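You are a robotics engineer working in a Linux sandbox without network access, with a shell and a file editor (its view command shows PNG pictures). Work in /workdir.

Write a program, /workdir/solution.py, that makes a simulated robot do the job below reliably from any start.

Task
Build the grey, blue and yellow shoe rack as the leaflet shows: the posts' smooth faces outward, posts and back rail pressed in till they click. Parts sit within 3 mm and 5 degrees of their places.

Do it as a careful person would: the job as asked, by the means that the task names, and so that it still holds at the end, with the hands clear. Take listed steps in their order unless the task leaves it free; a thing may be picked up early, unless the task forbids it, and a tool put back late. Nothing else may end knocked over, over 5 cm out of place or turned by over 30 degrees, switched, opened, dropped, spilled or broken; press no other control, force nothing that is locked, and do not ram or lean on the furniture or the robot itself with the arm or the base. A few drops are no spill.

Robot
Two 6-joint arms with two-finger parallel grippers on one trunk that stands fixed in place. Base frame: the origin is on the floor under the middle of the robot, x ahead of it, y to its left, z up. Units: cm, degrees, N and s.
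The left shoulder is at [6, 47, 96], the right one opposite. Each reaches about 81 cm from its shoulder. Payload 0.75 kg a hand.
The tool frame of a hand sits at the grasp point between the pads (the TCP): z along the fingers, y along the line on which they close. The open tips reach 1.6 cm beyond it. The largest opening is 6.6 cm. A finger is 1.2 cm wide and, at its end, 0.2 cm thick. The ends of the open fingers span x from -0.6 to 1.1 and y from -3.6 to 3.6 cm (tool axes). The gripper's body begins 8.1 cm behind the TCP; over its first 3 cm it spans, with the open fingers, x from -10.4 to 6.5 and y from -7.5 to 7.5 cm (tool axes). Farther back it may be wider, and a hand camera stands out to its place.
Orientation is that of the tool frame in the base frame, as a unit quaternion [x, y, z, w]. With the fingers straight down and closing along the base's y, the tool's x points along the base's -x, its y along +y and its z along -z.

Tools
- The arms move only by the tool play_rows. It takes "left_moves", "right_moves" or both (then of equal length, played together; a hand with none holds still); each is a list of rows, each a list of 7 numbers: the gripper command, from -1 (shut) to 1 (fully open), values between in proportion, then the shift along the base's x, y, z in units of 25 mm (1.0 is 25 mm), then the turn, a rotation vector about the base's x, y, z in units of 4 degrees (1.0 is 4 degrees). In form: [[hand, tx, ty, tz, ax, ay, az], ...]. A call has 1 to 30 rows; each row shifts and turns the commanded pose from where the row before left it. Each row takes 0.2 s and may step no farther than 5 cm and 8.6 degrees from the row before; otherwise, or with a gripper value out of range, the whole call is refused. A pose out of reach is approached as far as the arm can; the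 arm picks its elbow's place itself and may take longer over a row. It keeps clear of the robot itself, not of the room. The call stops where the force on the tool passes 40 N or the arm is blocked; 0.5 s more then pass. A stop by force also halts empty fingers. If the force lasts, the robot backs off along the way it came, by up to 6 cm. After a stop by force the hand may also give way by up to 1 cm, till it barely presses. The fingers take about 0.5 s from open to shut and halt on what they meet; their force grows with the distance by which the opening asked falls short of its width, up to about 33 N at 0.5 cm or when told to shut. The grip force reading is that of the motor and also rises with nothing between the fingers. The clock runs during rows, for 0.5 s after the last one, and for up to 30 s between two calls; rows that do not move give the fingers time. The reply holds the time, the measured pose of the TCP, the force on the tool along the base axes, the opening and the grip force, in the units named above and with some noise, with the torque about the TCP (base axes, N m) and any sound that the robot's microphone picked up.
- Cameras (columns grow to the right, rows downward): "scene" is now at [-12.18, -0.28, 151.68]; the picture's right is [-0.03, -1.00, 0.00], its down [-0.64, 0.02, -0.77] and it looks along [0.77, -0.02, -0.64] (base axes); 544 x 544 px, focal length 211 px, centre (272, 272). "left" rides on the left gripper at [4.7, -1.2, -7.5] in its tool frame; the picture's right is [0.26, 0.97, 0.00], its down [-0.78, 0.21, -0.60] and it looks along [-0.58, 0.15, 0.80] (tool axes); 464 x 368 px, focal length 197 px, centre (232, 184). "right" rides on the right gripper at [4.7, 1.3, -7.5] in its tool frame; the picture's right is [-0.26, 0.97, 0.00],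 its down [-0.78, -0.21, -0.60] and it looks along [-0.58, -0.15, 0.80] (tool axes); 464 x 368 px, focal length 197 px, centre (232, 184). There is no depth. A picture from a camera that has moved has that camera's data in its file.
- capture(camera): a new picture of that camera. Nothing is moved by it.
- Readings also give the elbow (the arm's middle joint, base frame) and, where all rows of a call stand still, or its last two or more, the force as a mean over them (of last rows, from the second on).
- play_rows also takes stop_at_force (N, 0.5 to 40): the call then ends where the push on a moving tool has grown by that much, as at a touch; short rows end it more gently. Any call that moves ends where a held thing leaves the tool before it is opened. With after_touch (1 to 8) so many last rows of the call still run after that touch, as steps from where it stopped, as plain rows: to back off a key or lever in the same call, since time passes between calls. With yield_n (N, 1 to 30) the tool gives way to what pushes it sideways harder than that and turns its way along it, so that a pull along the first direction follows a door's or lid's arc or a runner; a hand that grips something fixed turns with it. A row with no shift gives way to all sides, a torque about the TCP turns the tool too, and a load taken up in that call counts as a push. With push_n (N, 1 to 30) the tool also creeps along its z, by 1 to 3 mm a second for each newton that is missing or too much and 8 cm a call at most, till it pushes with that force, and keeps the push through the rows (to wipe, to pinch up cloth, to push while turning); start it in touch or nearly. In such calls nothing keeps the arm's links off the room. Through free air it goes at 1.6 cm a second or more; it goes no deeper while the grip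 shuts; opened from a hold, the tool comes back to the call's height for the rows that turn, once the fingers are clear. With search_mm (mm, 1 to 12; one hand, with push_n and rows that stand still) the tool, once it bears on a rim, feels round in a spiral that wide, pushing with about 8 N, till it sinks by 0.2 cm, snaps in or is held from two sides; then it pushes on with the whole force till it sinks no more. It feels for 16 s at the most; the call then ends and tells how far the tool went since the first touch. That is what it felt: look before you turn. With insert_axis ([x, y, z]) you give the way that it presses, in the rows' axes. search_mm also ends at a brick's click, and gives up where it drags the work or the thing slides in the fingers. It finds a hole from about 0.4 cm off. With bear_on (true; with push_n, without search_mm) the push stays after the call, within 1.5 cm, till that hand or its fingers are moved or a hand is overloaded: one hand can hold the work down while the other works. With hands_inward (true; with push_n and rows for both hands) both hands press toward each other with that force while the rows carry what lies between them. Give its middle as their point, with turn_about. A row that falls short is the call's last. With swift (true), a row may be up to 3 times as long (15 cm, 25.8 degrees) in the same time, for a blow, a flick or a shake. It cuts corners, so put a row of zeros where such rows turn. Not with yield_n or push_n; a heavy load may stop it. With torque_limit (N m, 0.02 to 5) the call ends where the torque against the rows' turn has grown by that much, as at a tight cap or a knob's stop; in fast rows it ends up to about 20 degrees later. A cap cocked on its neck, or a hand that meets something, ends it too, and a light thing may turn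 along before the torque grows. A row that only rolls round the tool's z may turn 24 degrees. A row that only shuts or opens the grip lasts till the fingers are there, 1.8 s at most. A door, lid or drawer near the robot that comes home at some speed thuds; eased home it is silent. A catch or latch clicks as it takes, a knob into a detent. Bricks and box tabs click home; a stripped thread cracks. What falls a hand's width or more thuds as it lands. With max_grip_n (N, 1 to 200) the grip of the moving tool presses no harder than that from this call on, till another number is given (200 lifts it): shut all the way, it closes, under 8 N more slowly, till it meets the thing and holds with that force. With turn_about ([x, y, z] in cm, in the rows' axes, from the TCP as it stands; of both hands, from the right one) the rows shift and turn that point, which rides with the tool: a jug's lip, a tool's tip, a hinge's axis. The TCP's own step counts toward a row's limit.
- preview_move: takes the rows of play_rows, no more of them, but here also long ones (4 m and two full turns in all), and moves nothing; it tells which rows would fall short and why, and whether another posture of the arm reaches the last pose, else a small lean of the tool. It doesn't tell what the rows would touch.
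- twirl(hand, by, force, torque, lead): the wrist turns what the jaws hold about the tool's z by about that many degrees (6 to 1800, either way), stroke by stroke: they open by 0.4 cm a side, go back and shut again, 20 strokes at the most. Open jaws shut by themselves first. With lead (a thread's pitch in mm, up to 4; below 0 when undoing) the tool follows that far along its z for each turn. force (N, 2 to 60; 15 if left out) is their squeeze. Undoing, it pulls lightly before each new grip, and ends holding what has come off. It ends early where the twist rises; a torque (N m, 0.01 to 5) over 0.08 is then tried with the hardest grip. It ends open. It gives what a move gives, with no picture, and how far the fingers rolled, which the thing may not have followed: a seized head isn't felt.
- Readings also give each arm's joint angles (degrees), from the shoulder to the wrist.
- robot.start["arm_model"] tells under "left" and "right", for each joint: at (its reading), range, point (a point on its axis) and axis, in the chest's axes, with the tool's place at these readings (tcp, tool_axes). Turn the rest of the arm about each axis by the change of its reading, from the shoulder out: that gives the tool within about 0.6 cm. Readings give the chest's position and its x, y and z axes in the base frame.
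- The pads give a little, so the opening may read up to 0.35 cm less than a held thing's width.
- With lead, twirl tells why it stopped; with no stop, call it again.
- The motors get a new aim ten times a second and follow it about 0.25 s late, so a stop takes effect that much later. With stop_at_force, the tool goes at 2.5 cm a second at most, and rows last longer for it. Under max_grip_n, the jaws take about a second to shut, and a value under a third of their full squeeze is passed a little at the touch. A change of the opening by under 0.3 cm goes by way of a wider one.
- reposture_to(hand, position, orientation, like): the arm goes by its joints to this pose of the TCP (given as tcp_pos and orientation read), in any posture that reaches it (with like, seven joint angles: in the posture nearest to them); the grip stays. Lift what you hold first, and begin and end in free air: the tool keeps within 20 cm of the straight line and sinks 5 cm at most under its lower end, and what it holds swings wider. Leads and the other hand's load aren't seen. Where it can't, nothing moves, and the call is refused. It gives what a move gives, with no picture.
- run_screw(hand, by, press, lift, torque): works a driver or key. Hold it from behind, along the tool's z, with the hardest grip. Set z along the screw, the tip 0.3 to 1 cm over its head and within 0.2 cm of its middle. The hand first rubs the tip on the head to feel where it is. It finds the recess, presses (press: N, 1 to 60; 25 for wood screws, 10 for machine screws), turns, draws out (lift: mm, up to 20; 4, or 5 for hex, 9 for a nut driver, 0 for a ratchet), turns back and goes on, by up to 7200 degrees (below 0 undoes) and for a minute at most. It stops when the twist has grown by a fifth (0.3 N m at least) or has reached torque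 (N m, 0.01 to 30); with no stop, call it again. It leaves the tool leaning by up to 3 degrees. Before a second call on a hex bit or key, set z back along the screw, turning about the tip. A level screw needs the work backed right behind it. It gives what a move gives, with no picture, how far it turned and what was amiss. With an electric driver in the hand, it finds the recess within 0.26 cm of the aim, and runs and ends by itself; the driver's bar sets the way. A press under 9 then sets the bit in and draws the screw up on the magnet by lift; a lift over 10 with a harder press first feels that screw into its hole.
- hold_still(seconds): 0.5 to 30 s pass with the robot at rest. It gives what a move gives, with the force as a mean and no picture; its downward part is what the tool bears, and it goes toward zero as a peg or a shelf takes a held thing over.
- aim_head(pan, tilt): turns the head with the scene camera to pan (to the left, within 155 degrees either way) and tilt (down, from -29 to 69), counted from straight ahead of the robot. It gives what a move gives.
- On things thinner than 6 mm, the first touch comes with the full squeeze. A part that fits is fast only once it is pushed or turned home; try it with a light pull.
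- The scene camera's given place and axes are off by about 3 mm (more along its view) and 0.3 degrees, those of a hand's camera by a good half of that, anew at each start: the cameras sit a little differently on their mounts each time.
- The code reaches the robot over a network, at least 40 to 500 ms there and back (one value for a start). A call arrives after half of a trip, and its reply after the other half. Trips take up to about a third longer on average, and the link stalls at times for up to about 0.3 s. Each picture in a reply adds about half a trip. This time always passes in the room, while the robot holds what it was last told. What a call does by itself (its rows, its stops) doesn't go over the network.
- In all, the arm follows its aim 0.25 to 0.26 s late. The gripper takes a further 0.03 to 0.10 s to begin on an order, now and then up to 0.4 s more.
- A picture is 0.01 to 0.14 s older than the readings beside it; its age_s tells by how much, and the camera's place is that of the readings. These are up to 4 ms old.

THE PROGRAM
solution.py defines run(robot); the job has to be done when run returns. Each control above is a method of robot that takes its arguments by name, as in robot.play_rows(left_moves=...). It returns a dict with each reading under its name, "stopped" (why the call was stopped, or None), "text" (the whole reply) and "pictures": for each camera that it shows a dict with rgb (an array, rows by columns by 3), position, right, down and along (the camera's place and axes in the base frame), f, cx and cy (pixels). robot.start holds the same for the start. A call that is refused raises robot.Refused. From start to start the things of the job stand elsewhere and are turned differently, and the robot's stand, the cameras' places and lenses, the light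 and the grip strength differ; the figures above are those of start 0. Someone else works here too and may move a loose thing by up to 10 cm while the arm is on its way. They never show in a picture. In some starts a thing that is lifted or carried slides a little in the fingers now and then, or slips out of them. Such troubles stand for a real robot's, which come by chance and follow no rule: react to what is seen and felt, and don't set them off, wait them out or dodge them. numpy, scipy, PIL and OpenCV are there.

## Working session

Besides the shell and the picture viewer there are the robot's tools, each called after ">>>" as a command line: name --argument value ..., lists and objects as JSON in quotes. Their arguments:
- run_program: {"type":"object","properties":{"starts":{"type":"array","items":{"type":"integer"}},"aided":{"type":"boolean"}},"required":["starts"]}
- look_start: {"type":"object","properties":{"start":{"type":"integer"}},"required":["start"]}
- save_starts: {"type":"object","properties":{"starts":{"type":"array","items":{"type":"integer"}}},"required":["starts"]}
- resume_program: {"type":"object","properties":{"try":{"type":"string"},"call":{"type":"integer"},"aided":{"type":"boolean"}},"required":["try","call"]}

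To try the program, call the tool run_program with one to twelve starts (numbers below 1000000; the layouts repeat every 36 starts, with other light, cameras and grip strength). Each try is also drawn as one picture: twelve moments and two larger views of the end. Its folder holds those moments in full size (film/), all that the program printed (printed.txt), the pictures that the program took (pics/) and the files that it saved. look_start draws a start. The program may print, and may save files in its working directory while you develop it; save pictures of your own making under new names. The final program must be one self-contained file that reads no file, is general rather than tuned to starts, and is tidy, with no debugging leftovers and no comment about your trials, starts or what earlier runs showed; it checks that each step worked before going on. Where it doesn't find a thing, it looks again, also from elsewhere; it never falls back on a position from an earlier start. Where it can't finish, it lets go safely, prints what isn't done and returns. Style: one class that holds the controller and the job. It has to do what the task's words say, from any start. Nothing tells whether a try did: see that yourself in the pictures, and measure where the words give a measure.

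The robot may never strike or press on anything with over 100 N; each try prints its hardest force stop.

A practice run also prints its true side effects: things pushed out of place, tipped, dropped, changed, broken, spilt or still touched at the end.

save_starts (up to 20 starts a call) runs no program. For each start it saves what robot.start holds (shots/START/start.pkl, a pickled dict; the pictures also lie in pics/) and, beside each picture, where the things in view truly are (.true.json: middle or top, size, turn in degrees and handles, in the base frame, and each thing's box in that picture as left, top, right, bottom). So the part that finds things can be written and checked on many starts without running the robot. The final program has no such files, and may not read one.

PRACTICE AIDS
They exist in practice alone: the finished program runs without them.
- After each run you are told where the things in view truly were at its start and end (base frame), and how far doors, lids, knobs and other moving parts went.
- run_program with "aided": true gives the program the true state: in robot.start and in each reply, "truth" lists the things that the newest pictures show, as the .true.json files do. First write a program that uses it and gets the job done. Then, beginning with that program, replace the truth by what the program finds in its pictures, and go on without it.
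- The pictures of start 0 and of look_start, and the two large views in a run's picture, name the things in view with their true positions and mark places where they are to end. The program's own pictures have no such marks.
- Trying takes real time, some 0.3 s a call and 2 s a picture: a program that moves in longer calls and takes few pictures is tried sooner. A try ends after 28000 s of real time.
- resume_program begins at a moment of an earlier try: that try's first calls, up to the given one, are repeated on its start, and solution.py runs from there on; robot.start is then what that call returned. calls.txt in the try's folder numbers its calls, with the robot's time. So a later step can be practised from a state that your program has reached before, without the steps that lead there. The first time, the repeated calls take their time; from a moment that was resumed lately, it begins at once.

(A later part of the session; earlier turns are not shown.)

```bash
cd /workdir; cat src/a_geom.py src/b_see.py
```

```text
from contextlib import suppress
from functools import cache, lru_cache
from itertools import product, takewhile
from types import SimpleNamespace

import cv2
import numpy as np
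from scipy.linalg import block_diag
from scipy.ndimage import gaussian_filter
from scipy.sparse.csgraph import dijkstra
from scipy.spatial.transform import Rotation

EX, EY, EZ = np.eye(3)


class Trouble(Exception):
    """A step did not work out."""


class Rec(SimpleNamespace):
    """A plain record, told from others by identity."""
    __eq__, __ne__, __hash__ = object.__eq__, object.__ne__, object.__hash__


# ---------------------------------------------------------------- poses

def rot(vector):
    """Rotation matrix of a rotation vector in degrees."""
    return cv2.Rodrigues(np.radians(np.asarray(vector, float)))[0]


def rotvec(matrix):
    return Rotation.from_matrix(matrix[:3, :3]).as_rotvec(degrees=True)


def frame(position=(0, 0, 0), rotation=None):
    """Pose matrices (any leading shape) of positions and rotations."""
    position, rotation = np.asarray(position, float), np.eye(3) if rotation is None else rotation
    T = np.zeros(np.broadcast_shapes(position.shape[:-1], rotation.shape[:-2]) + (4, 4))
    T[..., :3, :3], T[..., :3, 3], T[..., 3, 3] = rotation, position, 1
    return T


def upright(x, y, z, yaw=0.0):
    return frame((x, y, z), rot((0, 0, yaw)))


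def inv(T):
    back = np.swapaxes(T[..., :3, :3], -1, -2)
    return frame(-(back @ T[..., :3, 3:])[..., 0], back)


def apply(T, points):
    """Points moved by a pose; a stack of poses gives a stack of point sets."""
    shift = T[:3, 3] if T.ndim == 2 else T[..., None, :3, 3]
    return np.asarray(points, float) @ np.swapaxes(T[..., :3, :3], -1, -2) + shift


def moved(T, shift=(0, 0, 0), turn=(0, 0, 0), about=None):
    """T shifted and turned along the base axes; the turn is about its origin or the given point."""
    pivot = T[:3, 3] if about is None else np.asarray(about, float)
    R = rot(turn)
    return frame(pivot + R @ (T[:3, 3] - pivot) + shift, R @ T[:3, :3])


def gap(A, B):
    """Shift (cm) and turn (degrees) that take pose A to pose B, in the base axes."""
    return B[:3, 3] - A[:3, 3], rotvec(B[:3, :3] @ A[:3, :3].T)


def between(A, B, share):
    shift, turn = gap(A, B)
    return moved(A, share * shift, share * turn)


def norm(v):
    return np.linalg.norm(v, axis=-1)


def unit(v):
    v = np.asarray(v, float)
    return v / np.maximum(norm(v), 1e-12)[..., None]


def yaw_of(T):
    return np.degrees(np.arctan2(T[1, 0] - T[0, 1], T[0, 0] + T[1, 1]))


def tilt_of(T):
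    return np.degrees(np.arccos(np.clip(T[2, 2], -1, 1)))


def wrap(angle):
    return (angle + 180) % 360 - 180


# ---------------------------------------------------------------- meshes

def loft(rings):
    """Closed surface through a stack of rings; ring points i and -1-i face each other."""
    rings = np.asarray(rings, float)
    n, m = rings.shape[:2]
    faces = []
    for k in range(n - 1):
        for i in range(m):
            a, b = k * m + i, k * m + (i + 1) % m
            faces += [(a, b, b + m), (a, b + m, a + m)]
    top = (n - 1) * m
    for i in range(m // 2 - 1):
        a, b, c, d = i, i + 1, m - 2 - i, m - 1 - i
        faces += [(a, c, b), (a, d, c), (top + a, top + b, top + c), (top + a, top + c, top + d)]
    V, F = rings.reshape(-1, 3), np.array(faces)
    if np.einsum('ij,ij', V[F[:, 0]], np.cross(V[F[:, 1]], V[F[:, 2]])) < 0:
        F = F[:, ::-1]
    return V, F


def prism(outline, z0, z1):
    return loft([[(x, y, z) for x, y in outline] for z in (z0, z1)])


def block(x0, x1, y0, y1, z0, z1):
    return prism([(x0, y0), (x1, y0), (x1, y1), (x0, y1)], z0, z1)


def mesh(pieces, marks=()):
    """Triangles with their edges; marks are outlines of dark openings, counter-clockwise from outside."""
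    starts = np.cumsum([0] + [len(v) for v, _ in pieces])
    V = np.vstack([v for v, _ in pieces])
    F = np.vstack([f + s for (_, f), s in zip(pieces, starts)])
    N = unit(np.cross(V[F[:, 1]] - V[F[:, 0]], V[F[:, 2]] - V[F[:, 0]]))
    owner = {(a, b): k for k, f in enumerate(F.tolist()) for a, b in zip(f, f[1:] + f[:1])}
    E = np.array([(a, b, k, owner[b, a]) for (a, b), k in owner.items() if a < b])
    left, right = N[E[:, 2]], N[E[:, 3]]
    bend = np.sum(left * right, 1)
    convex = np.sum(np.cross(left, right) * (V[E[:, 1]] - V[E[:, 0]]), 1) > 0
    keep = convex & (bend < 0.99999)
    ends, left, right, sharp = V[E[keep, :2]], left[keep], right[keep], bend[keep] < 0.6
    index = E[keep, :2]
    is_mark = np.zeros(len(ends), bool)
    for outline in marks:
        P = np.asarray(outline, float)
        up = np.tile(unit(np.cross(P[1] - P[0], P[2] - P[1])), (len(P), 1))
        ids = len(V) + np.arange(len(P))
        V = np.vstack([V, P])
        index = np.vstack([index, np.column_stack([ids, np.roll(ids, -1)])])
        left, right = np.vstack([left, up]), np.vstack([right, up])
        sharp, is_mark = np.append(sharp, [True] * len(P)), np.append(is_mark, [True] * len(P))
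    return Rec(V=V, F=F, N=N, index=index, left=left, right=right, sharp=sharp, mark=is_mark,
               middle=(V.min(0) + V.max(0)) / 2)


# ---------------------------------------------------------------- solids: sets of boxes, for clearance and shadows

def boxes(bounds, T=np.eye(4)):
    """Boxes from rows (x0, x1, y0, y1, z0, z1) given in the frame T."""
    bounds = np.array(bounds, float).reshape(-1, 3, 2)
    return Rec(T=T @ frame(bounds.mean(2)), half=np.abs(np.diff(bounds)[..., 0]) / 2)


def joined(solids):
    return Rec(T=np.concatenate([s.T for s in solids]), half=np.concatenate([s.half for s in solids]))


def carried(T, solid, grow=0.0):
    return Rec(T=T @ solid.T, half=solid.half + grow)


def beads(solid, least=0.3):
    """Spheres (x, y, z, radius) that fill a solid."""
    found = []
    for T, half in zip(solid.T, solid.half):
        radius = max(half.min(), least)
        span = np.maximum(half - 0.9 * radius, 0)
        axes = [np.linspace(-s, s, int(np.ceil(s / radius - 0.3)) + 1) if s > 0.3 * radius else [0] for s in span]
        points = apply(T, np.stack(np.meshgrid(*axes), -1).reshape(-1, 3))
        found.append(np.column_stack([points, np.full(len(points), radius)]))
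    return np.vstack(found)


def clearance(points, radii, solid, limit=4.0):
    """Least distance (up to the limit) between each set of spheres, points[k], and a solid."""
    flat = points.reshape(-1, 3).astype(np.float32)
    radii = np.broadcast_to(radii, points.shape[:-1]).reshape(-1).astype(np.float32)
    reach = np.einsum('kij,kj->ki', np.abs(solid.T[:, :3, :3]), solid.half) + limit + radii.max()
    low, high = solid.T[:, :3, 3] - reach, solid.T[:, :3, 3] + reach
    least, (x, y, z) = np.full(len(flat), limit, np.float32), np.ascontiguousarray(flat.T)
    for k in np.flatnonzero(np.all((low < (x.max(), y.max(), z.max())) & (high > (x.min(), y.min(), z.min())), 1)):
        (x0, y0, z0), (x1, y1, z1) = low[k].tolist(), high[k].tolist()
        near = np.flatnonzero((z < z1) & (y > y0) & (y < y1) & (x > x0) & (x < x1) & (z > z0))
        out = np.abs(solid.T[k, :3, :3].T @ (flat[near] - solid.T[k, :3, 3]).T) - solid.half[k, :, None]
        distance = np.sqrt(np.sum(np.maximum(out, 0) ** 2, 0)) + np.minimum(out.max(0), 0)
        least[near] = np.minimum(least[near], distance - radii[near])
    return least.reshape(points.shape[:-1]).min(-1)


def shadowed(eye, points, solid, allowance=0.4):
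    """Which points a solid hides from the eye; what lies just within its surface doesn't count."""
    rays = points - eye
    length = norm(rays)
    offset = solid.T[:, :3, 3] - eye
    along = offset @ (rays / length[:, None]).T
    k, i = np.nonzero(np.sum(offset ** 2, 1)[:, None] - along ** 2 < np.sum(solid.half ** 2, 1)[:, None])
    start = -np.einsum('ki,kij->kj', offset, solid.T[:, :3, :3])[k]
    step = np.einsum('ki,kij->kj', rays[i], solid.T[k, :3, :3]) + 1e-9
    a, b = (-solid.half[k] - start) / step, (solid.half[k] - start) / step
    enter, leave = np.minimum(a, b).max(1), np.maximum(a, b).min(1)
    hidden = np.zeros(len(points), bool)
    hidden[i[(enter < leave) & (leave > 0) & (enter < 1 - allowance / length[i])]] = True
    return hidden


# ---------------------------------------------------------------- pictures

def ramp(value, low, high):
    return np.clip((value - low) / (high - low), 0, 1)


def camera_pose(picture):
    left, _, right = np.linalg.svd(np.column_stack([picture['right'], picture['down'], picture['along']]))
    return frame(picture['position'], left @ right)


def lens_of(picture):
    return Rec(f=picture['f'], centre=np.array([picture['cx'], picture['cy']]) - 0.5, size=np.array(picture['rgb'].shape[1::-1]))


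def guess_grey(picture, bluish):
    """A first idea of the grey plastic's colour, from the cast on the robot's own dark parts."""
    rgb = picture['rgb'].astype(np.float32)
    cast = rgb[(rgb.max(2) > 20) & (rgb.max(2) < 80)].mean(0) + 3
    return (165 * cast / cast[1] * np.exp([-bluish, 0, bluish])).astype(np.float32)


def make_view(picture, grey):
    """A picture prepared for fitting; grey is the plastic's colour as this camera sees it."""
    rgb = picture['rgb']
    view = Rec(rgb=rgb, image=np.sqrt(rgb / np.float32(255)), T=camera_pose(picture), free=np.ones(rgb.shape[:2], np.float32),
               screens={}, **vars(lens_of(picture)))
    paint(view, grey)
    return view


def paint(view, grey):
    """Work out for every pixel how well it matches each of the kit's colours."""
    red, green, blue = (np.log(cv2.GaussianBlur(view.rgb.astype(np.float32), (0, 0), 0.7) + 3) - np.log(grey + 3)).transpose(2, 0, 1)
    cool, fresh = blue - red, 2 * green - red - blue
    is_blue = ramp(cool, 0.25, 0.5)
    is_yellow = ramp(-cool, 0.4, 0.55) * ramp(fresh, 0.3, 0.48)
    # A dark face takes on the warmth of what is round it.
    in_shade = ramp(np.exp(blue) - np.exp(red), -0.22, -0.14) * ramp(-green, 0.5, 0.8)
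    is_grey = np.maximum(ramp(cool - 0.15 * np.maximum(green, -0.4), -0.12, -0.03), in_shade)
    is_grey *= (1 - is_blue) * ramp(-fresh, -0.5, -0.3) * ramp(green, -2.0, -1.5)
    is_grey *= 1 - ramp(view.rgb.min(2).astype(np.float32), 238, 250)
    is_wood = ramp(-cool, 0.25, 0.36) * (1 - is_yellow) * ramp(green, -1.0, -0.7) * ramp(fresh, -0.1, 0.0)
    dark = ramp(cv2.dilate(green, np.ones((9, 9))) - green, 0.2, 0.6)
    colours = {'blue': is_blue, 'yellow': is_yellow, 'grey': is_grey, 'wood': is_wood, 'hole': dark}
    view.colours = {name: value.astype(np.float32) for name, value in colours.items()}
    blurred.cache_clear()


def clear_of_fingers(view, mount, width):
    """Mask of a hand camera's picture that leaves out its own fingers."""
    rings = ((1.6, -0.45, 0.85, 0, 0.25), (-3.6, -2.0, 2.3, 0.2, 2.3), (-4.6, -2.3, 2.6, 0.2, 2.8), (-5.6, -2.5, 2.6, 0.4, 2.8),
             (-7.5, -2, 2.3, 0.4, 2.8))
    free = np.ones(view.size[::-1], np.uint8)
    for s in (1, -1):
        corners = [(x, s * (width / 2 + y), z) for z, x0, x1, y0, y1 in rings for x in (x0, x1) for y in (y0, y1)]
        cv2.fillConvexPoly(free, cv2.convexHull(np.round(pixels(view, apply(inv(mount), corners))).astype(np.int32)), 0)
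    return cv2.erode(free, np.ones((9, 9))).astype(np.float32)


@lru_cache(maxsize=56)
def blurred(view, name, scale):
    """A colour map, or the stack of edge maps for eight directions, smoothed over so many pixels."""
    if name != 'edges':
        return cv2.GaussianBlur(view.colours[name] * view.free, (0, 0), scale)
    if scale:
        return cv2.GaussianBlur(blurred(view, name, 0), (0, 0), scale)
    smooth = cv2.GaussianBlur(view.image, (0, 0), 0.8)
    gx, gy = cv2.Sobel(smooth, -1, 1, 0) / 8, cv2.Sobel(smooth, -1, 0, 1) / 8
    xx, xy, yy = [np.einsum('ijk,ijk->ij', a, b) for a, b in ((gx, gx), (gx, gy), (gy, gy))]
    strength = np.sqrt(xx + yy)
    thin = strength / (0.012 + cv2.dilate(strength, np.ones((5, 5))))
    weight = thin ** 2 * view.free / np.maximum(np.hypot(xx - yy, 2 * xy), 1e-9)
    angle = np.arange(8) * np.pi / 4
    turns = np.array([np.cos(angle), np.sin(angle)], np.float32)
    return (255 * np.maximum(np.dstack([(xx - yy) * weight, 2 * xy * weight]) @ turns, 0) ** 2).astype(np.uint8)


def pixels(view, points):
    """Picture coordinates of points given in the camera's frame."""
    return points[..., :2] / np.maximum(points[..., 2:], 0.3) * view.f + view.centre


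def lookup(image, uv):
    shape = uv.shape[:-1]
    if not uv.size:
        return np.zeros(shape + image.shape[2:], np.float32)
    grid = np.clip(uv, -9, 9999).astype(np.float32).reshape(-1, shape[-1], 2)
    return cv2.remap(image, grid, None, cv2.INTER_LINEAR, borderMode=cv2.BORDER_REPLICATE).reshape(shape + image.shape[2:])


def inside(view, uv, margin=4):
    return np.all((uv > margin) & (uv < view.size - 1 - margin), -1)


def biggest_patch(view, colour, height, low, high):
    """Middle of the largest patch of a colour within bounds on a level plane."""
    x, y = np.meshgrid(np.arange(low[0], high[0], 0.5), np.arange(low[1], high[1], 0.5))
    uv = pixels(view, apply(inv(view.T), np.dstack([x, y, np.full_like(x, height)])))
    mask = (lookup(view.colours[colour], uv) > 0.5) & inside(view, uv)
    mask = cv2.morphologyEx(cv2.morphologyEx(mask.astype(np.uint8), cv2.MORPH_CLOSE, np.ones((3, 3))), cv2.MORPH_OPEN, np.ones((13, 13)))
    count, _, stats, middles = cv2.connectedComponentsWithStats(mask)
    if count < 2:
        raise Trouble(f'no {colour} shelf is to be seen')
    return np.r_[low + 0.5 * middles[1 + stats[1:, 4].argmax()], height]


def select(samples, keep):
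    return Rec(**{name: value[keep] for name, value in vars(samples).items()})


def depth_at(view, shape, T, uv):
    """Depth of a mesh (at pose T in the base frame) along the rays through the pixels; inf where they miss it."""
    depth = np.full(len(uv), np.inf)
    T = inv(view.T) @ T
    X, some = apply(T, shape.V), np.arange(len(uv))
    if X[:, 2].min() > 0.5:
        corners = pixels(view, X)
        some = np.flatnonzero(np.all((uv >= corners.min(0)) & (uv <= corners.max(0)), 1))
    if not len(some) or X[:, 2].max() < 0:
        return depth
    tri, normal = X[shape.F], shape.N @ T[:3, :3].T
    offset = np.sum(normal * tri[:, 0], 1)
    keep = (offset < 0) & (tri[:, :, 2].max(1) > 0)
    tri, normal, offset = tri[keep], normal[keep], offset[keep]
    rays = np.column_stack([(uv[some] - view.centre) / view.f, np.ones(len(some))]).astype(np.float32)
    sides = np.cross(np.roll(tri, -1, 1), tri).astype(np.float32)
    i, k = np.nonzero((rays @ sides[:, 0].T >= 0) & (rays @ sides[:, 1].T >= 0) & (rays @ sides[:, 2].T >= 0))
    np.minimum.at(depth, some[i], offset[k] / np.minimum(np.sum(rays[i] * normal[k], 1), -1e-9))
    return depth


def in_sight(view, points, skip=()):
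    """Which points lie in the picture with no known thing, other than those to skip, in front of them."""
    X = apply(inv(view.T), points)
    uv = pixels(view, X)
    seen = inside(view, uv) & (X[:, 2] > 2) & (lookup(view.free, uv) > 0.9)
    screens = [solid for name, solid in view.screens.items() if name not in skip]
    if screens and seen.any():
        seen[seen] = ~shadowed(view.T[:3, 3], points[seen], joined(screens))
    return seen


RIM, CREASE, HOLE = range(3)


def outline(view, body, T, spacing):
    """Points along those edges of a body at pose T that the view shows."""
    shape, C = body.shape, inv(view.T) @ T
    eye = inv(C)[:3, 3]
    A, B = shape.V[shape.index[:, 0]], shape.V[shape.index[:, 1]]
    front_l, front_r = np.sum((eye - A) * shape.left, 1) > 0, np.sum((eye - A) * shape.right, 1) > 0
    rim = front_l != front_r
    a, b = apply(C, A), apply(C, B)
    edges = np.flatnonzero((rim | (shape.sharp & front_l)) & (np.maximum(a[:, 2], b[:, 2]) > 2))
    a, b = a[edges], b[edges]
    length = norm(np.cross(b - a, unit(a + b))) * view.f / np.maximum((a[:, 2] + b[:, 2]) / 2, 5)
    length *= np.where(shape.mark[edges], max(1.0, spacing / 1.5), 1)
    count = np.diff(np.floor(np.r_[0, np.cumsum(length)] / spacing + 0.5)).astype(int)
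    edge = np.repeat(edges, count)
    t = (np.arange(count.sum()) - np.repeat(np.cumsum(count) - count, count) + 0.5) / np.repeat(count, count)
    samples = Rec(point=A[edge] + t[:, None] * (B - A)[edge], edge=edge, t=t,
                  along=unit(B - A)[edge] * np.where(front_l[edge], 1, -1)[:, None],
                  kind=np.where(shape.mark[edge], HOLE, np.where(rim[edge], RIM, CREASE)))
    X, uv, normal, _ = placed(view, T, samples, np.zeros(3))
    seen = in_sight(view, apply(T, samples.point), [body.name])
    some = np.flatnonzero(seen)
    beside = uv + 0.3 * normal * (samples.kind == RIM)[:, None]
    seen[some] = depth_at(view, shape, T, beside[some]) > X[some, 2] * 0.99 - 0.1
    return select(samples, seen)


def placed(view, T, samples, pivot):
    """Camera coordinates, pixels and outward normals of outline points, and how the points move along
    those normals as the body shifts (cm) and turns (degrees) about the pivot."""
    C = inv(view.T) @ T
    X = apply(C, samples.point)
    uv = pixels(view, X)
    tangent = unit(pixels(view, X + 0.01 * samples.along @ C[:3, :3].T) - uv)
    normal = np.column_stack([-tangent[:, 1], tangent[:, 0]])
    depth = np.maximum(X[:, 2:], 0.5)
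    pull = np.column_stack([normal, -np.sum(normal * X[:, :2], 1) / depth[:, 0]]) * view.f / depth @ view.T[:3, :3].T
    return X, uv, normal, np.hstack([pull, np.radians(np.cross(apply(T, samples.point) - pivot, pull))])


def measure(view, colour, kind, uv, normal, reach):
    """Offset along the normal to the best edge within reach of each point, and the trust put in it."""
    offsets = np.arange(-reach - 2, reach + 2.01, 0.5)
    line, aside = uv[:, None] + offsets[:, None] * normal[:, None], normal[:, None, ::-1] * (1, -1)
    middle, flank_a, flank_b = (lookup(view.image, line + k * aside) for k in (0, 1, -1))
    profile = (middle + flank_a + flank_b) / 3
    step = profile[:, 2:] - profile[:, :-2]
    strength = norm(step)
    peak = (strength[:, 3:-3] >= strength[:, 4:-2]) & (strength[:, 3:-3] >= strength[:, 2:-4])
    match = lookup(view.colours[colour], line)
    fitting = np.where((kind == RIM)[:, None], 0.35 + 0.65 * match[:, :-8] * (1 - 0.5 * match[:, 8:]), 0.7)
    fitting = np.where((kind == HOLE)[:, None], step[:, 3:-3].sum(-1) > 0, fitting)
    skew = norm(flank_a - flank_b)[:, 4:-4] / 2
    value = ramp(strength[:, 3:-3] - skew, 0.008, 0.05) * peak * fitting
    k = (value * np.exp(-(offsets[4:-4] / reach) ** 2)).argmax(1)
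    i = np.arange(len(k))
    a, b, c = strength[i, k + 2], strength[i, k + 3], strength[i, k + 4]
    return offsets[k + 4] + np.clip(0.25 * (a - c) / np.minimum(a - 2 * b + c, -1e-6), -0.3, 0.3), value[i, k]


def stirred(T, twists, pivot):
    """Poses that come of T by twists (shift in cm, turn in degrees about the pivot, base axes)."""
    R = Rotation.from_rotvec(twists[..., 3:], degrees=True).as_matrix()
    return frame(pivot + twists[..., :3] + R @ (T[:3, 3] - pivot), R @ T[:3, :3])


def twist_to(T, goal, pivot):
    R = goal[:3, :3] @ T[:3, :3].T
    return np.r_[goal[:3, 3] - pivot - R @ (T[:3, 3] - pivot), rotvec(R)]


def search(sights, cov, rng, count=2000):
    """Move the sights (a body at pose T in a view, each) together, within their joint spread cov,
    to where outlines and colours match best. Tells whether there was room to search."""
    outlines = [outline(s.view, s.body, s.T, 3) for s in sights]
    outlines = [select(samples, samples.kind != CREASE) for samples in outlines]
    shares = np.sqrt([len(samples.kind) for samples in outlines])
    if shares.max() < 3:
        return False
    sets, effect = [], np.zeros_like(cov)
    for k, (s, samples) in enumerate(zip(sights, outlines)):
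        samples = select(samples, rng.permutation(len(samples.kind))[:int(180 * shares[k] / shares.sum())])
        if len(samples.kind):
            _, _, normal, slope = placed(s.view, s.T, samples, s.pivot)
            effect[6 * k:6 * k + 6, 6 * k:6 * k + 6] = slope.T @ slope
            sets.append((k, s, samples, normal))
    total, root = sum(len(samples.kind) for _, _, samples, _ in sets), np.linalg.cholesky(cov)
    power, ways = np.linalg.eigh(root.T @ effect @ root / total)
    if power.sum() < 1.5:
        return False
    power, ways = power[power > 0.1], (root @ ways[:, power > 0.1]).T.reshape(-1, len(sights), 6)
    cloud = rng.normal(size=(count if power.sum() > 25 else count // 3, len(power)))
    cloud *= rng.uniform(0.5, 1.5, (len(cloud), 1))
    cloud[0] = 0
    for scale in [s for s in (6, 4, 3, 2, 1.4, 1, 1) if s <= max(np.sqrt(power.sum()) / 2.2, 1)]:
        score = -0.004 * total * np.sum(cloud ** 2, 1)
        for k, s, samples, normal in sets:
            score += likeness(s.view, s.body.colour, stirred(s.T, cloud @ ways[:, k], s.pivot), samples, normal, scale)
        best = cloud[np.argsort(-score)[:20]]
        steps = rng.normal(size=(600, len(power))) * rng.uniform(0.3, 1.6, (600, 1)) / np.sqrt(3 + 5 * power / scale ** 2)
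        cloud = np.vstack([best, np.repeat(best, 30, 0) + steps])
    for k, s in enumerate(sights):
        s.T = stirred(s.T, best[0] @ ways[:, k], s.pivot)
    return True


def likeness(view, colour, poses, samples, normal, scale):
    """For each pose, how well the outline's points meet edges and the body's colour, at a blur of scale pixels."""
    C = (inv(view.T) @ poses).astype(np.float32)
    x, y, z = (C[:, k, :3] @ samples.point.T.astype(np.float32) + C[:, k, 3:] for k in range(3))
    z = view.f / np.maximum(z, 1)
    (cx, cy), (width, height) = view.centre.tolist(), view.size.tolist()
    u, v = np.clip(x * z + cx, 0, width - 1), np.clip(y * z + cy, 0, height - 1)
    rim, (du, dv) = samples.kind == RIM, (normal.T * (scale + 0.6)).astype(np.float32)
    paint_map = blurred(view, colour, 0.7 * scale)
    score = cv2.remap(paint_map, u - du, v - dv, cv2.INTER_LINEAR) - 0.8 * cv2.remap(paint_map, u + du, v + dv, cv2.INTER_LINEAR)
    score = score @ rim.astype(np.float32)
    if not rim.all():
        score += 1.5 * cv2.remap(blurred(view, 'hole', scale), u[:, ~rim], v[:, ~rim], cv2.INTER_LINEAR).sum(1)
    turn = np.round(np.arctan2(dv, du) * 8 / np.pi).astype(np.int32) % 8
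    cell = ((v + 0.5).astype(np.int32) * width + (u + 0.5).astype(np.int32)) * 8 + turn
    return score + 1.5 / 255 * (1 + 0.8 * scale) ** 0.7 * blurred(view, 'edges', 0.8 * scale).take(cell).sum(1)


def refine(sights, cov, reaches=(3, 2.5, 2, 1.5)):
    """Least-squares fit of the sights' outlines to the edges, with the joint spread cov about their expected
    poses. Notes in each what its picture tells (info, pull) and the share of its outline that found an edge."""
    outlines = [outline(s.view, s.body, s.T, 2.5) for s in sights]
    prior = np.linalg.inv(cov)
    for reach in reaches:
        for s, samples in zip(sights, outlines):
            _, uv, normal, s.slope = placed(s.view, s.T, samples, s.pivot)
            s.offset, s.trust = measure(s.view, s.body.colour, samples.kind, uv, normal, reach)
            # Neighbouring points err alike, so a long outline counts for less than its number of points.
            s.weight = s.trust * np.where(samples.kind == CREASE, 0.3, 1) / (0.7 + 0.004 * s.trust.sum())
        start = np.concatenate([twist_to(s.expected, s.T, s.pivot) for s in sights])
        change = np.zeros((len(sights), 6))
        for _ in range(4):
            for s, step in zip(sights, change):
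                weighted = s.slope.T * s.weight / (1 + ((s.offset - s.slope @ step) / (0.4 * reach)) ** 2) ** 2
                s.info, s.pull = weighted @ s.slope, weighted @ s.offset
            change = np.linalg.solve(block_diag(*[s.info for s in sights]) + prior,
                                     np.concatenate([s.pull for s in sights]) - prior @ start).reshape(-1, 6)
        for s, step in zip(sights, change):
            s.T, s.pull, s.offset = stirred(s.T, step, s.pivot), s.pull - s.info @ step, s.offset - s.slope @ step
    for s, samples in zip(sights, outlines):
        hit = (np.abs(s.offset) < 1) * ramp(s.trust, 0, 0.3)
        main, holes = samples.kind != CREASE, samples.kind == HOLE
        _, uv, normal, _ = placed(s.view, s.T, samples, s.pivot)
        s.painted = lookup(s.view.colours[s.body.colour], uv - 1.5 * normal)[main].sum()
        s.count, s.support, s.holes = main.sum(), hit[main].sum() / max(main.sum(), 1), np.array([hit[holes].sum(), holes.sum()])


def silhouette(view, shape, T):
    """Mask of the pixels that a mesh covers."""
    mask, X = np.zeros(view.size[::-1], np.uint8), apply(inv(view.T) @ T, shape.V)
    corners = np.round(np.clip(pixels(view, X), -3000, 3000) * 4).astype(np.int32)
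    front = np.sum((shape.N @ (view.T[:3, :3].T @ T[:3, :3]).T) * X[shape.F[:, 0]], 1) < 0
    for face in shape.F[front & (X[shape.F, 2].min(1) > 0.3)]:
        cv2.fillConvexPoly(mask, corners[face], 1, shift=2)
    return mask


def best_line(volume, length, slopes, rng):
    """Middle (in cells), direction and mean value of the line that lies best in a volume, at one of the slopes."""
    ways = np.array([rot((0, 0, yaw)) @ rot((0, -slope, 0)) @ EX for slope in slopes for yaw in range(0, 360, 10 + slope // 3)])
    middles = rng.permutation(np.argwhere(volume >= min(0.5 * volume.max(), volume.max())))[:1500]
    steps = np.round(ways[:, None] * np.linspace(-0.5, 0.5, 13)[:, None] * length).astype(int)
    cells = np.clip(middles[:, None, None] + steps, 0, np.array(volume.shape) - 1)
    score = volume[cells[..., 0], cells[..., 1], cells[..., 2]].mean(-1)
    i, k = np.unravel_index(score.argmax(), score.shape)
    middle, way, cells = middles[i], ways[k], np.argwhere(volume > 0.4 * score[i, k])
    for _ in range(2):
        along = (cells - middle) @ way
        near = cells[(np.abs(along) < length / 2 + 1) & (norm(cells - middle - np.outer(along, way)) < 2.8)]
        if len(near) > 20:
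            weights = volume[tuple(near.T)] ** 2
            middle = weights @ near / weights.sum()
            way = np.linalg.eigh(np.cov(near.T, aweights=weights) + 8 * np.outer(ways[k], ways[k]))[1][:, 2]
    return middle, way, score[i, k]


def ribs_agree(view, thing, T):
    """Evidence, and its weight, that a post shows ribs where its inner face would be and none on its smooth one."""
    eye = apply(inv(T), view.T[:3, 3])
    facing = unit(eye - (0, 0, 6.5))[0]
    weight = ramp(abs(facing), 0.4, 0.7) * ramp(-norm(eye), -50, -30)
    points = apply(T, [(-0.05 if facing > 0 else -WALL, y, z) for y in (-0.5, 0, 0.5) for z in np.arange(2.0, 11.5, 0.4)])
    points = points[in_sight(view, points, [thing.name])]
    if len(points) < 30 or not weight:
        return np.zeros(2)
    uv = [pixels(view, apply(inv(view.T), points + step * T[:3, 2])) for step in (-0.35, 0, 0.35)]
    before, at, after = (np.log(lookup(view.image, spot).mean(1) + 0.05) for spot in uv)
    return np.array([np.abs(before + after - 2 * at).mean() * np.sign(-facing), 1]) * weight
```

```bash
cd /workdir; cat src/c_arm.py src/d_kit.py
```

```text
# ---------------------------------------------------------------- the arms

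SIDES = {'left': -1, 'right': 1}
UPPER, FORE, HAND = np.array([5.95, 0, 30.0]), 30.0, 19.98
# The wrist is kept bent to one side, so that every tool pose has one posture.
LOW = np.array([-80, -75, 42, -172, 12, -172.0])
HIGH = np.array([115, 68, 168, 172, 122, 172.0])


def other(hand):
    return 'left' if hand == 'right' else 'right'


def shoulder(hand):
    return np.array([6.0, -47.0 * SIDES[hand], 96.0])


def spin(axis, angle):
    """Rotation matrices about a coordinate axis for an array of angles in degrees."""
    angle = np.radians(angle)
    R = np.zeros(np.shape(angle) + (3, 3))
    i, j = (axis + 1) % 3, (axis + 2) % 3
    R[..., axis, axis] = 1
    R[..., i, i] = R[..., j, j] = np.cos(angle)
    R[..., j, i] = np.sin(angle)
    R[..., i, j] = -R[..., j, i]
    return R


def links(hand, q):
    """Joint axes, joint places, elbow, wrist and tool pose for joint angles (any leading shape)."""
    q, s = np.asarray(q, float), SIDES[hand]
    waist = spin(2, s * q[..., 0])
    upper = waist @ spin(1, q[..., 1])
    fore = upper @ spin(1, q[..., 2])
    rolled = fore @ spin(2, s * q[..., 3])
    tool = rolled @ spin(1, q[..., 4]) @ spin(2, s * q[..., 5])
    elbow = shoulder(hand) + upper @ UPPER
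    wrist = elbow + FORE * fore[..., 2]
    base = np.broadcast_to(shoulder(hand), elbow.shape)
    axes = np.stack([s * waist[..., 2], waist[..., 1], waist[..., 1], s * fore[..., 2], rolled[..., 1], s * tool[..., 2]], -2)
    places = np.stack([base, base, elbow, wrist, wrist, wrist], -2)
    return Rec(axes=axes, places=places, elbow=elbow, wrist=wrist, T=frame(wrist + HAND * tool[..., 2], tool))


def joints_for(hand, T):
    """Joint angles for tool poses (any leading shape); see slack for whether they can be taken."""
    s, R = SIDES[hand], T[..., :3, :3]
    w = T[..., :3, 3] - HAND * R[..., 2] - shoulder(hand)
    upper, offset = norm(UPPER), np.arctan2(UPPER[0], UPPER[2])
    bend = np.arccos(np.clip((norm(w) ** 2 - upper ** 2 - FORE ** 2) / (2 * upper * FORE), -1, 1))
    waist = np.degrees(np.arctan2(w[..., 1], w[..., 0]))
    lift = np.arctan2(norm(w[..., :2]), w[..., 2]) - np.arctan2(FORE * np.sin(bend), upper + FORE * np.cos(bend))
    M = np.swapaxes(spin(2, waist) @ spin(1, np.degrees(lift + bend)), -1, -2) @ R
    rest = np.degrees([lift - offset, bend + offset, s * np.arctan2(M[..., 1, 2], M[..., 0, 2]),
                       np.arccos(np.clip(M[..., 2, 2], -1, 1)), s * np.arctan2(M[..., 2, 1], -M[..., 2, 0])])
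    return np.stack([s * waist, *rest], -1)


def slack(q):
    """Degrees left to the nearest limit; below zero the posture is out of reach."""
    return np.minimum(q - LOW, HIGH - q).min(-1)


def hand_solid(hand, width):
    """Fingers, gripper body and cameras in the tool frame."""
    finger = np.array([(-0.6, 1.05, 0, 0.5, 0.4, 1.6), (-1.15, 1.45, 0, 1.0, -1.0, 0.4), (-1.7, 2.0, 0, 1.6, -2.8, -1.0),
                       (-2.5, 2.6, 0.2, 2.4, -8.1, -2.8)]) + (0, 0, width / 2, width / 2, 0, 0)
    y = 1.3 * SIDES[hand]
    return boxes([*finger, *finger * (1, 1, -1, -1, 1, 1), (-2.3, 2.3, -7.5, 7.5, -11.3, -8.1), (-11.5, -2.3, -2.4, 2.4, -14, -8.6),
                  (2.3, 6.7, y - 1.6, y + 1.6, -10.2, -7.1), (-3, 3, -3, 3, -22.5, -11.3)])


def limb_solid(hand, q):
    """Forearm and upper arm in the base frame."""
    arm = links(hand, q)
    fore = np.column_stack([np.cross(arm.axes[1], unit(arm.wrist - arm.elbow)), arm.axes[1], unit(arm.wrist - arm.elbow)])
    upper = np.column_stack([np.cross(arm.axes[1], unit(arm.elbow - shoulder(hand))), arm.axes[1], unit(arm.elbow - shoulder(hand))])
    return joined([boxes((-3, 3, -3.5, 3.5, -3, 32), frame(arm.elbow, fore)), boxes((-5, 4, -5, 5, 0, 33), frame(shoulder(hand), upper))])


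def whole_arm(hand, T, width, grow=0.0):
    return joined([carried(T, hand_solid(hand, width), grow), limb_solid(hand, joints_for(hand, T))])


def room_for(hand, q, spheres, solid, limit=4.0):
    """Clearance from a solid of the arm at the postures q; spheres are those that ride with the tool."""
    arm = links(hand, q)
    along = np.linspace(0, 1, 9)[:, None]
    points = np.concatenate([apply(arm.T, spheres[:, :3]), arm.elbow[:, None] + along * (arm.wrist - arm.elbow)[:, None]], 1)
    return clearance(points, np.r_[spheres[:, 3], np.full(9, 3.8)], solid, limit)


def strides(a, b, length):
    """Postures from a to b, so spaced that nothing on the arm goes much farther than length between two."""
    count = int(np.ceil(norm((b - a) * (0.9, 0.9, 0.7, 0.35, 0.45, 0.25)) / length))
    return np.linspace(a, b, max(count, 1) + 1)


def route(hand, start, goal, room, rng, trials=1500):
    """Postures that lead from start to goal with clearance, or None; room(q) gives the clearance of postures.
    Two trees grow toward each other; the clearance asked for is less near tight ends, and shrinks if they fail to meet."""
    ends, weights, margin = np.array([start, goal]), np.array([0.9, 0.9, 0.7, 0.3, 0.4, 0.2]), 2.5
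    tight = np.minimum(room(ends), margin) - 0.35

    def advance(a, b):
        """The free part of the straight way from a to b, and whether that is all of it."""
        q = strides(a, b, 1.5)
        for first in range(0, len(q), 16):
            some = q[first:first + 16]
            free = room(some) >= np.minimum(margin, (tight + 0.1 * np.maximum(norm((some[:, None] - ends) * weights) - 2, 0)).min(1))
            if not free.all():
                return q[:first + free.argmin()], False
        return q, True

    def grow(tree, target):
        """Add a branch toward the target. Gives the way to its end from the root, and whether it got there."""
        way = tree[norm((np.array([way[-1] for way in tree]) - target) * weights).argmin()]
        q, arrived = advance(way[-1], target)
        if arrived or len(q) > 3:
            tree.append(way + [q[-1 if arrived else -2]])
            return tree[-1], arrived
        return None, False

    trees = [[start]], [[goal]]
    for trial in range(trials):
        margin, own, far = max(2.5 - 0.5 * (trial // 150), 1.0), trees[trial % 2], trees[1 - trial % 2]
        target = own[rng.integers(len(own))][-1]
        if not trial:
            target = goal
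        elif rng.uniform() < 0.6:
            size = rng.uniform(0.15, 1)
            T = links(hand, target).T @ frame(-12 * size * rng.uniform() * EZ)
            target = joints_for(hand, moved(T, size * (rng.normal(size=3) * 7 + (-3, 0, 16)), size * rng.normal(size=3) * 12))
        else:
            target = target + rng.uniform() * (far[rng.integers(len(far))][-1] - target) + rng.normal(size=6) * 9 / weights
        way, _ = grow(own, np.clip(target, LOW + 2, HIGH - 2) if trial else target)
        rest, met = grow(far, way[-1]) if way else (None, False)
        if met:
            stops = (way + rest[-2::-1])[::-1 if trial % 2 else 1]
            for _ in range(2):
                marks = np.vstack([strides(a, b, 14)[:-1] for a, b in zip(stops, stops[1:])] + [goal])
                stops, k = [start], 0
                while k < len(marks) - 1:
                    k = next(i for i in range(len(marks) - 1, k, -1) if i == k + 1 or advance(marks[k], marks[i])[1])
                    stops.append(marks[k])
            return stops
    return None


# ---------------------------------------------------------------- the kit
# A post has its origin at the foot, on the middle of its smooth face, x outward and z up. A shelf has its origin on
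# the middle of its top, y toward the back. The rail has its origin at the foot of its back, the board on its top.

TABLE = 74.0
WIDE, DEEP, ROUND, THICK = 12.52, 13.02, 2.70, 1.7
POST, PEG, WALL, RAIL = 13.13, 1.46, 0.76, 4.45
LEVELS = POST * np.array([0, 0.012, 0.035, 0.07, 0.11, 0.16, 0.25, 0.45, 0.62, 0.74, 0.82, 0.88, 0.93, 0.965, 0.988, 1])
STANDING = np.array([[1, 0, 0], [0, 0, 1], [0, -1, 0.0]])


def bend(along, depth, radius):
    """Plan of the points that lie so far along, and so deep under, a flat or rounded face."""
    along, depth = np.broadcast_arrays(np.asarray(along, float), depth)
    if not radius:
        return np.stack([-depth, along], -1)
    angle = np.clip(along / radius, -np.pi / 4, np.pi / 4)
    extra, r = along - angle * radius, radius - depth
    return np.stack([r * np.cos(angle) - extra * np.sin(angle) - radius, r * np.sin(angle) + extra * np.cos(angle)], -1)


def face_at(along, radius):
    """Frame on such a face, x outward."""
    return upright(*bend(along, 0.0, radius), 0, np.clip(np.degrees(along / radius), -45, 45) if radius else 0)


def level(T, plan, z=0.0):
    return apply(T, np.column_stack([plan, np.full(len(plan), z)]))


def oblong(T, half, near, far):
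    return level(T, [(-near, -half), (-near, half), (-far, half), (-far, -half)])


def corner_site(side, back=DEEP):
    cut = ROUND * (1 - np.sqrt(0.5))
    return upright(side * (WIDE - cut), back - cut, 0, 90 - 45 * side)


def side_site(side):
    return upright(side * WIDE, -5.51, 0, 90 - 90 * side)


def post_shape(radius, widths, peg, tabs):
    rings = []
    for z, width in zip(LEVELS, widths):
        arc = np.linspace(-1, 1, 7) * min(radius * np.pi / 4, width - 0.05) if radius else []
        along = np.r_[-width, arc, width]
        rings.append(level(np.eye(4), np.vstack([bend(along, 0.0, radius), bend(along, WALL, radius)[::-1]]), z))
    pegs = [prism(oblong(face_at(s, radius), 0.555, 0.28, 0.65)[:, :2], -PEG, 0) for s in (-peg, peg)]
    return mesh([loft(rings), *pegs, *[prism(oblong(face_at(s, radius), 0.56, 0.25, 0.63)[:, :2], POST, 14.44) for s in tabs]])


def shelf_shape():
    def ring(inset, z):
        corner = level(corner_site(1), bend(np.linspace(-1, 1, 7) * ROUND * np.pi / 4, inset, ROUND), z)
        return np.vstack([corner, (corner * (-1, 1, 1))[::-1], corner * (-1, -1, 1), (corner * (1, -1, 1))[::-1]])
    holes = [oblong(site, 0.63, 0.24, 0.75) for side in (1, -1) for s in (1, -1)
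             for site in (corner_site(side) @ face_at(2.16 * s, ROUND), side_site(side) @ face_at(1.55 * s, 0))]
    return mesh([loft([ring(-0.08, -THICK), ring(-0.08, -0.3), ring(0.0, 0)])], holes)


def rail_shape():
    def ring(z):
        along = np.r_[-3.03, np.linspace(-1, 1, 7) * ROUND * np.pi / 4]
        outer, inner = (level(corner_site(1, 0), bend(along, depth, ROUND), z) for depth in (0.0, WALL))
        return np.vstack([outer, (outer * (-1, 1, 1))[::-1], inner * (-1, 1, 1), inner[::-1]])
    pegs = [prism(oblong(corner_site(side, 0) @ face_at(2.17 * s, ROUND), 0.555, 0.28, 0.65)[:, :2], -PEG, 0)
            for side in (1, -1) for s in (1, -1)]
    return mesh([loft([ring(0), ring(RAIL)]), *pegs])


def corner_solid(T, spans):
    """A rounded wall from rows (half its length, from z, to z)."""
    solids = [boxes((-WALL - 0.05, 0, -0.85, 0.85, spans[0][1], spans[-1][2]), T)]
    for s in (1, -1):
        solids += [boxes((-WALL, 0, -1.0 * s, (width - 1.8) * s, z0, z1), T @ face_at(1.8 * s, ROUND)) for width, z0, z1 in spans]
    return joined(solids)


def board_blocks():
    holders = [(x - 3.58, x + 3.58, y - 2.98, y + 2.98, 0, 1.67) for x in (-10.5, 0.5) for y in (21.9, 30.9, -21.07, -30.07)]
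    bars = [(-11, 3, *sorted((y + 0.96 * s, y + 2.13 * s)), 0, 4.96) for y in (40.5, -40.5) for s in (1, -1)]
    return [(-17, 17, -44, 44, -0.75, 0), *holders, *bars, (7.78, 8.53, -39.7, -13.8, 0, 0.46), (12.3, 13.06, -39.7, -13.8, 0, 2.48)]


# Where the board's holders take the parts.
HOLDERS = {
    **{f'{colour} corner post {k + 1}': upright(x + 0.35, -21.85 - 9 * k, 1.71, -45) for colour, x in (('grey', -10.5), ('blue', 0.5)) for k in (0, 1)},
    **{f'{colour} side post {k + 1}': upright(x, 21 + 9 * k, 1.71, -90) for colour, x in (('grey', -10.5), ('blue', 0.5)) for k in (0, 1)},
    'blue shelf': frame((-4, 41.35, 13.1), STANDING), 'yellow shelf': frame((-4, -39.65, 13.1), STANDING),
    'yellow rail': upright(12.0, -26.5, 1.47, -90)}

KINDS = {
    'side post': Rec(
        shape=post_shape(0, [3.29, 3.29, 2.64, 2.18, 1.91, 1.63, 1.55, 1.51, 1.56, 1.71, 1.99, 2.35, 2.78, 3.22, 3.78, 3.78],
                         1.54, (-3.09, 0, 3.09)),
        solid=boxes([(-WALL, 0, -w, w, z0, z1) for w, z0, z1 in ((2.1, -PEG, 11), (3.2, 0, 0.8), (2.7, 11, 12.3), (3.7, 12.3, 14.44))])),
    'corner post': Rec(
        shape=post_shape(ROUND, [3.05, 3.05, 2.64, 2.31, 2.14, 2.02, 1.97, 1.97, 1.99, 2.05, 2.14, 2.31, 2.62, 3.07, 3.7, 3.7], 2.175, (0,)),
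        solid=joined([corner_solid(np.eye(4), ((2.9, -PEG, 0.8), (2.05, 0.8, 11.7), (3.5, 11.7, POST))), boxes((-WALL, 0, -0.6, 0.6, POST, 14.44))])),
    'shelf': Rec(shape=shelf_shape(), solid=boxes([(-12.6, 12.6, -11.6, 11.6, -THICK, 0), (-11.1, 11.1, -13.1, 13.1, -THICK, 0)])),
    'rail': Rec(shape=rail_shape(), solid=joined([boxes((-10.2, 10.2, -WALL, 0, 0, RAIL)),
                                                  *[corner_solid(corner_site(side, 0), ((3.0, -PEG, RAIL),)) for side in (1, -1)]])),
    'board': Rec(shape=mesh([block(*bounds) for bounds in board_blocks()]), solid=boxes(board_blocks())),
}


def grip_set(rows):
    """Grips from rows (point, way of the fingers, closing line, width, cost to hold, cost to press in), each both ways up."""
    rows = [(frame(point, np.column_stack([np.cross(s * closing, way), s * closing, way])), *rest)
            for point, way, closing, *rest in rows for s in (1, -1)]
    return Rec(**dict(zip(('T', 'width', 'hold', 'press'), map(np.array, zip(*rows)))))


def leaning(pitch, toward):
    """The way straight down, swung by pitch degrees toward a level direction."""
    return np.sin(np.radians(pitch)) * toward - np.cos(np.radians(pitch)) * EZ


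def side_post_grips():
    rows = [((-0.4, 0, 11.8), -EZ, EX, 0.8, 0, 0)]
    for s in (1, -1):
        rows += [((-0.4, 0, 11.8), leaning(s * pitch, EY), EX, 0.8, pitch / 60, pitch / 40) for pitch in (15, 30, 45)]
        rows += [((-0.4, 1.6 * s, 12.2), leaning(-s * pitch, EY), EX, 0.8, 0.2 + pitch / 90, 0.3 + pitch / 60) for pitch in (20, 40, 55, 70, 90)]
        rows += [((-0.4, y * s, 12.8), leaning(-s * pitch, EY), EX, 0.8, 1.0, 1.6) for y, pitch in ((0.8, 56), (2.4, 44), (2.4, 50))]
        for z in (2.8, 5.2, 8.0):
            rows += [((-0.38, 0, z), leaning(s * pitch, EY), EX, 0.8, 0.2, 0.8) for pitch in (35, 50, 70, 90, 110, 130)]
        for z in (4.0, 6.8):
            rows += [((-0.38, 0, z), leaning(s * pitch, EX), EY, 3.8, 9, 20) for pitch in (45, 60, 75, 90, 110, 130)]
            for pitch in (65, 90, 115):
                way = leaning(s * pitch, EX)
                rows.append(((-0.38 + 0.45 * s, 0, z) - (1.6 + 0.6 * abs(way[2])) * way, way, EY, 3.8, 9, 20))
    return grip_set(rows)


def corner_post_grips():
    rows = [((-0.4, 0, 12.5), leaning(pitch, EY), EX, 0.8, abs(pitch) / 60, abs(pitch) / 40) for pitch in (-10, 0, 10)]
    for s in (1, -1):
        for z in (2.8, 5.2, 8.0):
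            rows += [((-0.63, 0.3 * s, z), leaning(s * pitch, EY), EX, 1.3, 0.6, 1.2) for pitch in (60, 75, 90, 110, 130)]
        # The wall near one edge, and the flat wings at the head.
        for along, z, pitches, width, hold in ((1.0, 3.0, (50, 70, 90, 110, 130), 1.0, 1.2), (1.0, 9.0, (50, 70, 90, 110, 130), 1.0, 1.2),
                                               (2.9, 12.5, (0, 25, 50, 70, 90, 115), 0.8, 1.4)):
            face = face_at(along * s, ROUND)
            for pitch in pitches:
                way = leaning(-s * pitch, face[:3, 1])
                rows.append((apply(face, (-0.45, 0, z)) - 0.7 * way, way, face[:3, 0], width, hold, 13))
        for z in (3.2, 6.0, 8.8):
            rows += [((-0.8, 0, z), leaning(s * pitch, EX), EY, 3.6, 0.6, 1.3) for pitch in (45, 60, 75, 90, 110, 130)]
            for pitch in (50, 70, 90, 110, 130):
                way = leaning(s * pitch, EX)
                rows.append(((0.05 if s > 0 else -1.75, 0, z) - 1.6 * way - 0.6 * s * abs(way[2]) * EX, way, EY, 3.6, 1.0 + abs(pitch - 90) / 60, 6))
    return grip_set(rows)


def shelf_grips():
    rows = []
    for k in range(4):
        T = upright(0, 0, -THICK / 2, 90 * k)
        out, half = (WIDE, DEEP) if k % 2 == 0 else (DEEP, WIDE)
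        for along in (-9.5, -5.0, -1.5, 1.5, 5.0, 9.5):
            for swing in (-45, -22, 0, 22, 45):
                if along * swing >= 0 or abs(along) < 9:
                    rows.append((apply(T, (out - 1.6, along, 0)), T[:3, :3] @ rot((0, 0, swing)) @ -EX, EZ, THICK,
                                 abs(along) / 12 + abs(swing) / 90, abs(along) / 12 + abs(swing) / 90))
    return grip_set(rows)


def rail_grips():
    rows = []
    for x in (-7.5, -4, 0, 4, 7.5):
        for pitch in (-60, -45, -30, -15, 0, 15, 30, 45, 60, 150, 180, 210):
            rows.append(((x, -WALL / 2, 2.7 if pitch < 90 else 1.8), leaning(pitch, EX), EY, 0.8, abs(x) / 10 + min(abs(pitch), 60) / 120,
                         abs(x) / 3 + abs(pitch) / 60))
    rows += [((x, -WALL / 2, 4.3), leaning(pitch, EX), EY, 0.8, 1.5, 2 + abs(x) / 3) for x in (-5, 0, 5) for pitch in (-20, 0, 20)]
    for s in (1, -1):
        # The turned-in ends, and the wall from edge to edge.
        for pitch in (-60, -40, -20, 0, 20, 40, 60, 90, 120, 140, 160, 180):
            way = leaning(pitch, EY)
            rows.append(((s * (WIDE - WALL / 2), -2.75, RAIL / 2) - (0.5 + 0.6 * abs(way[2])) * way, way, EX, 0.8, 1.6, 9))
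        for x in (-6.5, 0, 6.5):
            for pitch in (-35, 0, 35):
                way = rot((0, 0, pitch)) @ (s * EY)
                rows.append(((x, 0.05 if s > 0 else -1.6, RAIL / 2) - (1.6 + 0.6 * abs(way[0])) * way, way, EZ, RAIL, 3.0 if s > 0 else 1.4, 9))
    return grip_set(rows)


KINDS['side post'].grips, KINDS['corner post'].grips = side_post_grips(), corner_post_grips()
KINDS['shelf'].grips, KINDS['rail'].grips = shelf_grips(), rail_grips()
OPENING, BACK = 2.2, 4.5


def backed(T, distance):
    return T @ frame((0, 0, -distance))


@cache
def hand_spheres(hand, width):
    return beads(hand_solid(hand, width))


def opening_for(width):
    return min(round(width + OPENING, 1), 6.6)


@cache
def closing_spheres(hand, width):
    """The open hand, and its fingertips as they close on that width."""
    shut = hand_spheres(hand, max(width, 0.0))
    return np.vstack([hand_spheres(hand, opening_for(width)), shut[shut[:, 2] > 0.4]])


def room_beside(grips, T, width):
    """How far the open hand keeps, in each of the grips, from another hand that holds the part at T."""
    return clearance(grips.swept, grips.radii, carried(T, hand_solid('right', opening_for(width))), 2.0).min(1)


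def hand_points(tools, widths):
    """Spheres of the open hand on its way to each of the tool poses: their places and radii."""
    spheres = np.array([hand_spheres('left', opening_for(width)) for width in widths])
    return np.stack([apply(backed(tools, back), spheres[..., :3]) for back in (0, 2, BACK)], 1), spheres[:, None, :, 3]


@cache
def grips_of(kind):
    """The grips of a kind in which the open hand keeps off the part, and which pairs leave room for both hands."""
    grips = KINDS[kind].grips
    grips = select(grips, clearance(*hand_points(grips.T, grips.width), KINDS[kind].solid).min(1) > 0.15)
    swept, grips.radii = hand_points(grips.T, grips.width)
    grips.swept = swept[:, ::2]
    room = np.array([room_beside(grips, T, width) for T, width in zip(grips.T, grips.width)])
    grips.apart = np.minimum(room, room.T)
    return grips


@cache
def picks_of(kind, daring):
    """Tool poses for taking a resting part. It may be met at a slant round its long axis, since it rolls straight as the
    fingers shut; daring ones are also swung and shifted along the pads."""
    grips, axis, rng, picks = grips_of(kind), KINDS[kind].spine[:3, 2], np.random.default_rng(0), []
    most = {'shelf': 0, 'rail': 58}.get(kind, 36)
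    for slant in np.linspace(-most, most, 41 if daring else 2 * round(most / 12) + 1):
        slants = slant * (np.abs(grips.T[:, :3, 1] @ axis) < 0.5)
        along, swing, twist, aside, back = daring * rng.uniform((-1.2, -14, -9, -0.6, 0), (1.2, 14, 9, 0.6, 0.45), (len(slants), 5)).T
        along *= np.abs(grips.T[:, :3, 1] @ axis) < 0.3
        tools = np.array([moved(T @ moved(np.eye(4), (0, y, -b), (0, s, t), 0.8 * EZ), a * axis, angle * axis, apply(T, 0.8 * EZ))
                          for T, angle, a, s, t, y, b in zip(grips.T, slants, along, swing, twist, aside, back)])
        clear = (clearance(*hand_points(tools, grips.width), KINDS[kind].solid).min(1) > 0.15) & (daring | (slants == slant))
        cost = (slants / 24) ** 2 + 0.3 * np.abs(along) + 2 * back + (twist / 9) ** 2 + 2 * aside ** 2
        picks += [(k, tools[k], grips.width[k], cost[k]) for k in np.flatnonzero(clear)]
    return Rec(**dict(zip(('grip', 'T', 'width', 'cost'), map(np.array, zip(*picks)))))


def entry_of(kind, way, lean):
    """How a part goes into its holes: it leans and is drawn along the way, with the tip of a peg lowest."""
    pegs = KINDS[kind].shape.V[KINDS[kind].shape.V[:, 2] < -1]
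    lowest = pegs @ lean > (pegs @ lean).max() - 0.02
    return Rec(way=unit(way), turn=np.cross(EZ, lean), tip=pegs[lowest].mean(0))


def leant(entry, height):
    """Pose against its place of a part about to enter, with the tip at that height over the shelf."""
    return moved(np.eye(4), (PEG + height) * EZ - LEAD * entry.way, entry.turn, entry.tip)


LEAD = 0.4
KINDS['corner post'].entries = [entry_of('corner post', (-1, 0, 0), (-12, 0, 0))]
KINDS['side post'].entries = [entry_of('side post', (-1, s, 0), (-10, 9 * s, 0)) for s in (1, -1)]
KINDS['rail'].entries = [entry_of('rail', (s, -1, 0), (3 * s, -10, 0)) for s in (1, -1)]
for name in ('corner post', 'side post'):
    KINDS[name].telling = [(-0.5, y, z) for y in (-1.6, 1.6) for z in (0.3, 0.3, 2, 2, 5, 9)]
    KINDS[name].spine, KINDS[name].length = frame((-0.6, 0, 6.6)), 14.0
KINDS['rail'].spine, KINDS['rail'].length = frame((0, -0.6, 2.2), rot((0, 90, 0))), 23.0
KINDS['shelf'].spine = np.eye(4)
KINDS['rail'].telling = [(x, y, z) for x, y in ((-12, -3), (-9, 0), (9, 0), (12, -3)) for z in (0.3, 3)]
```

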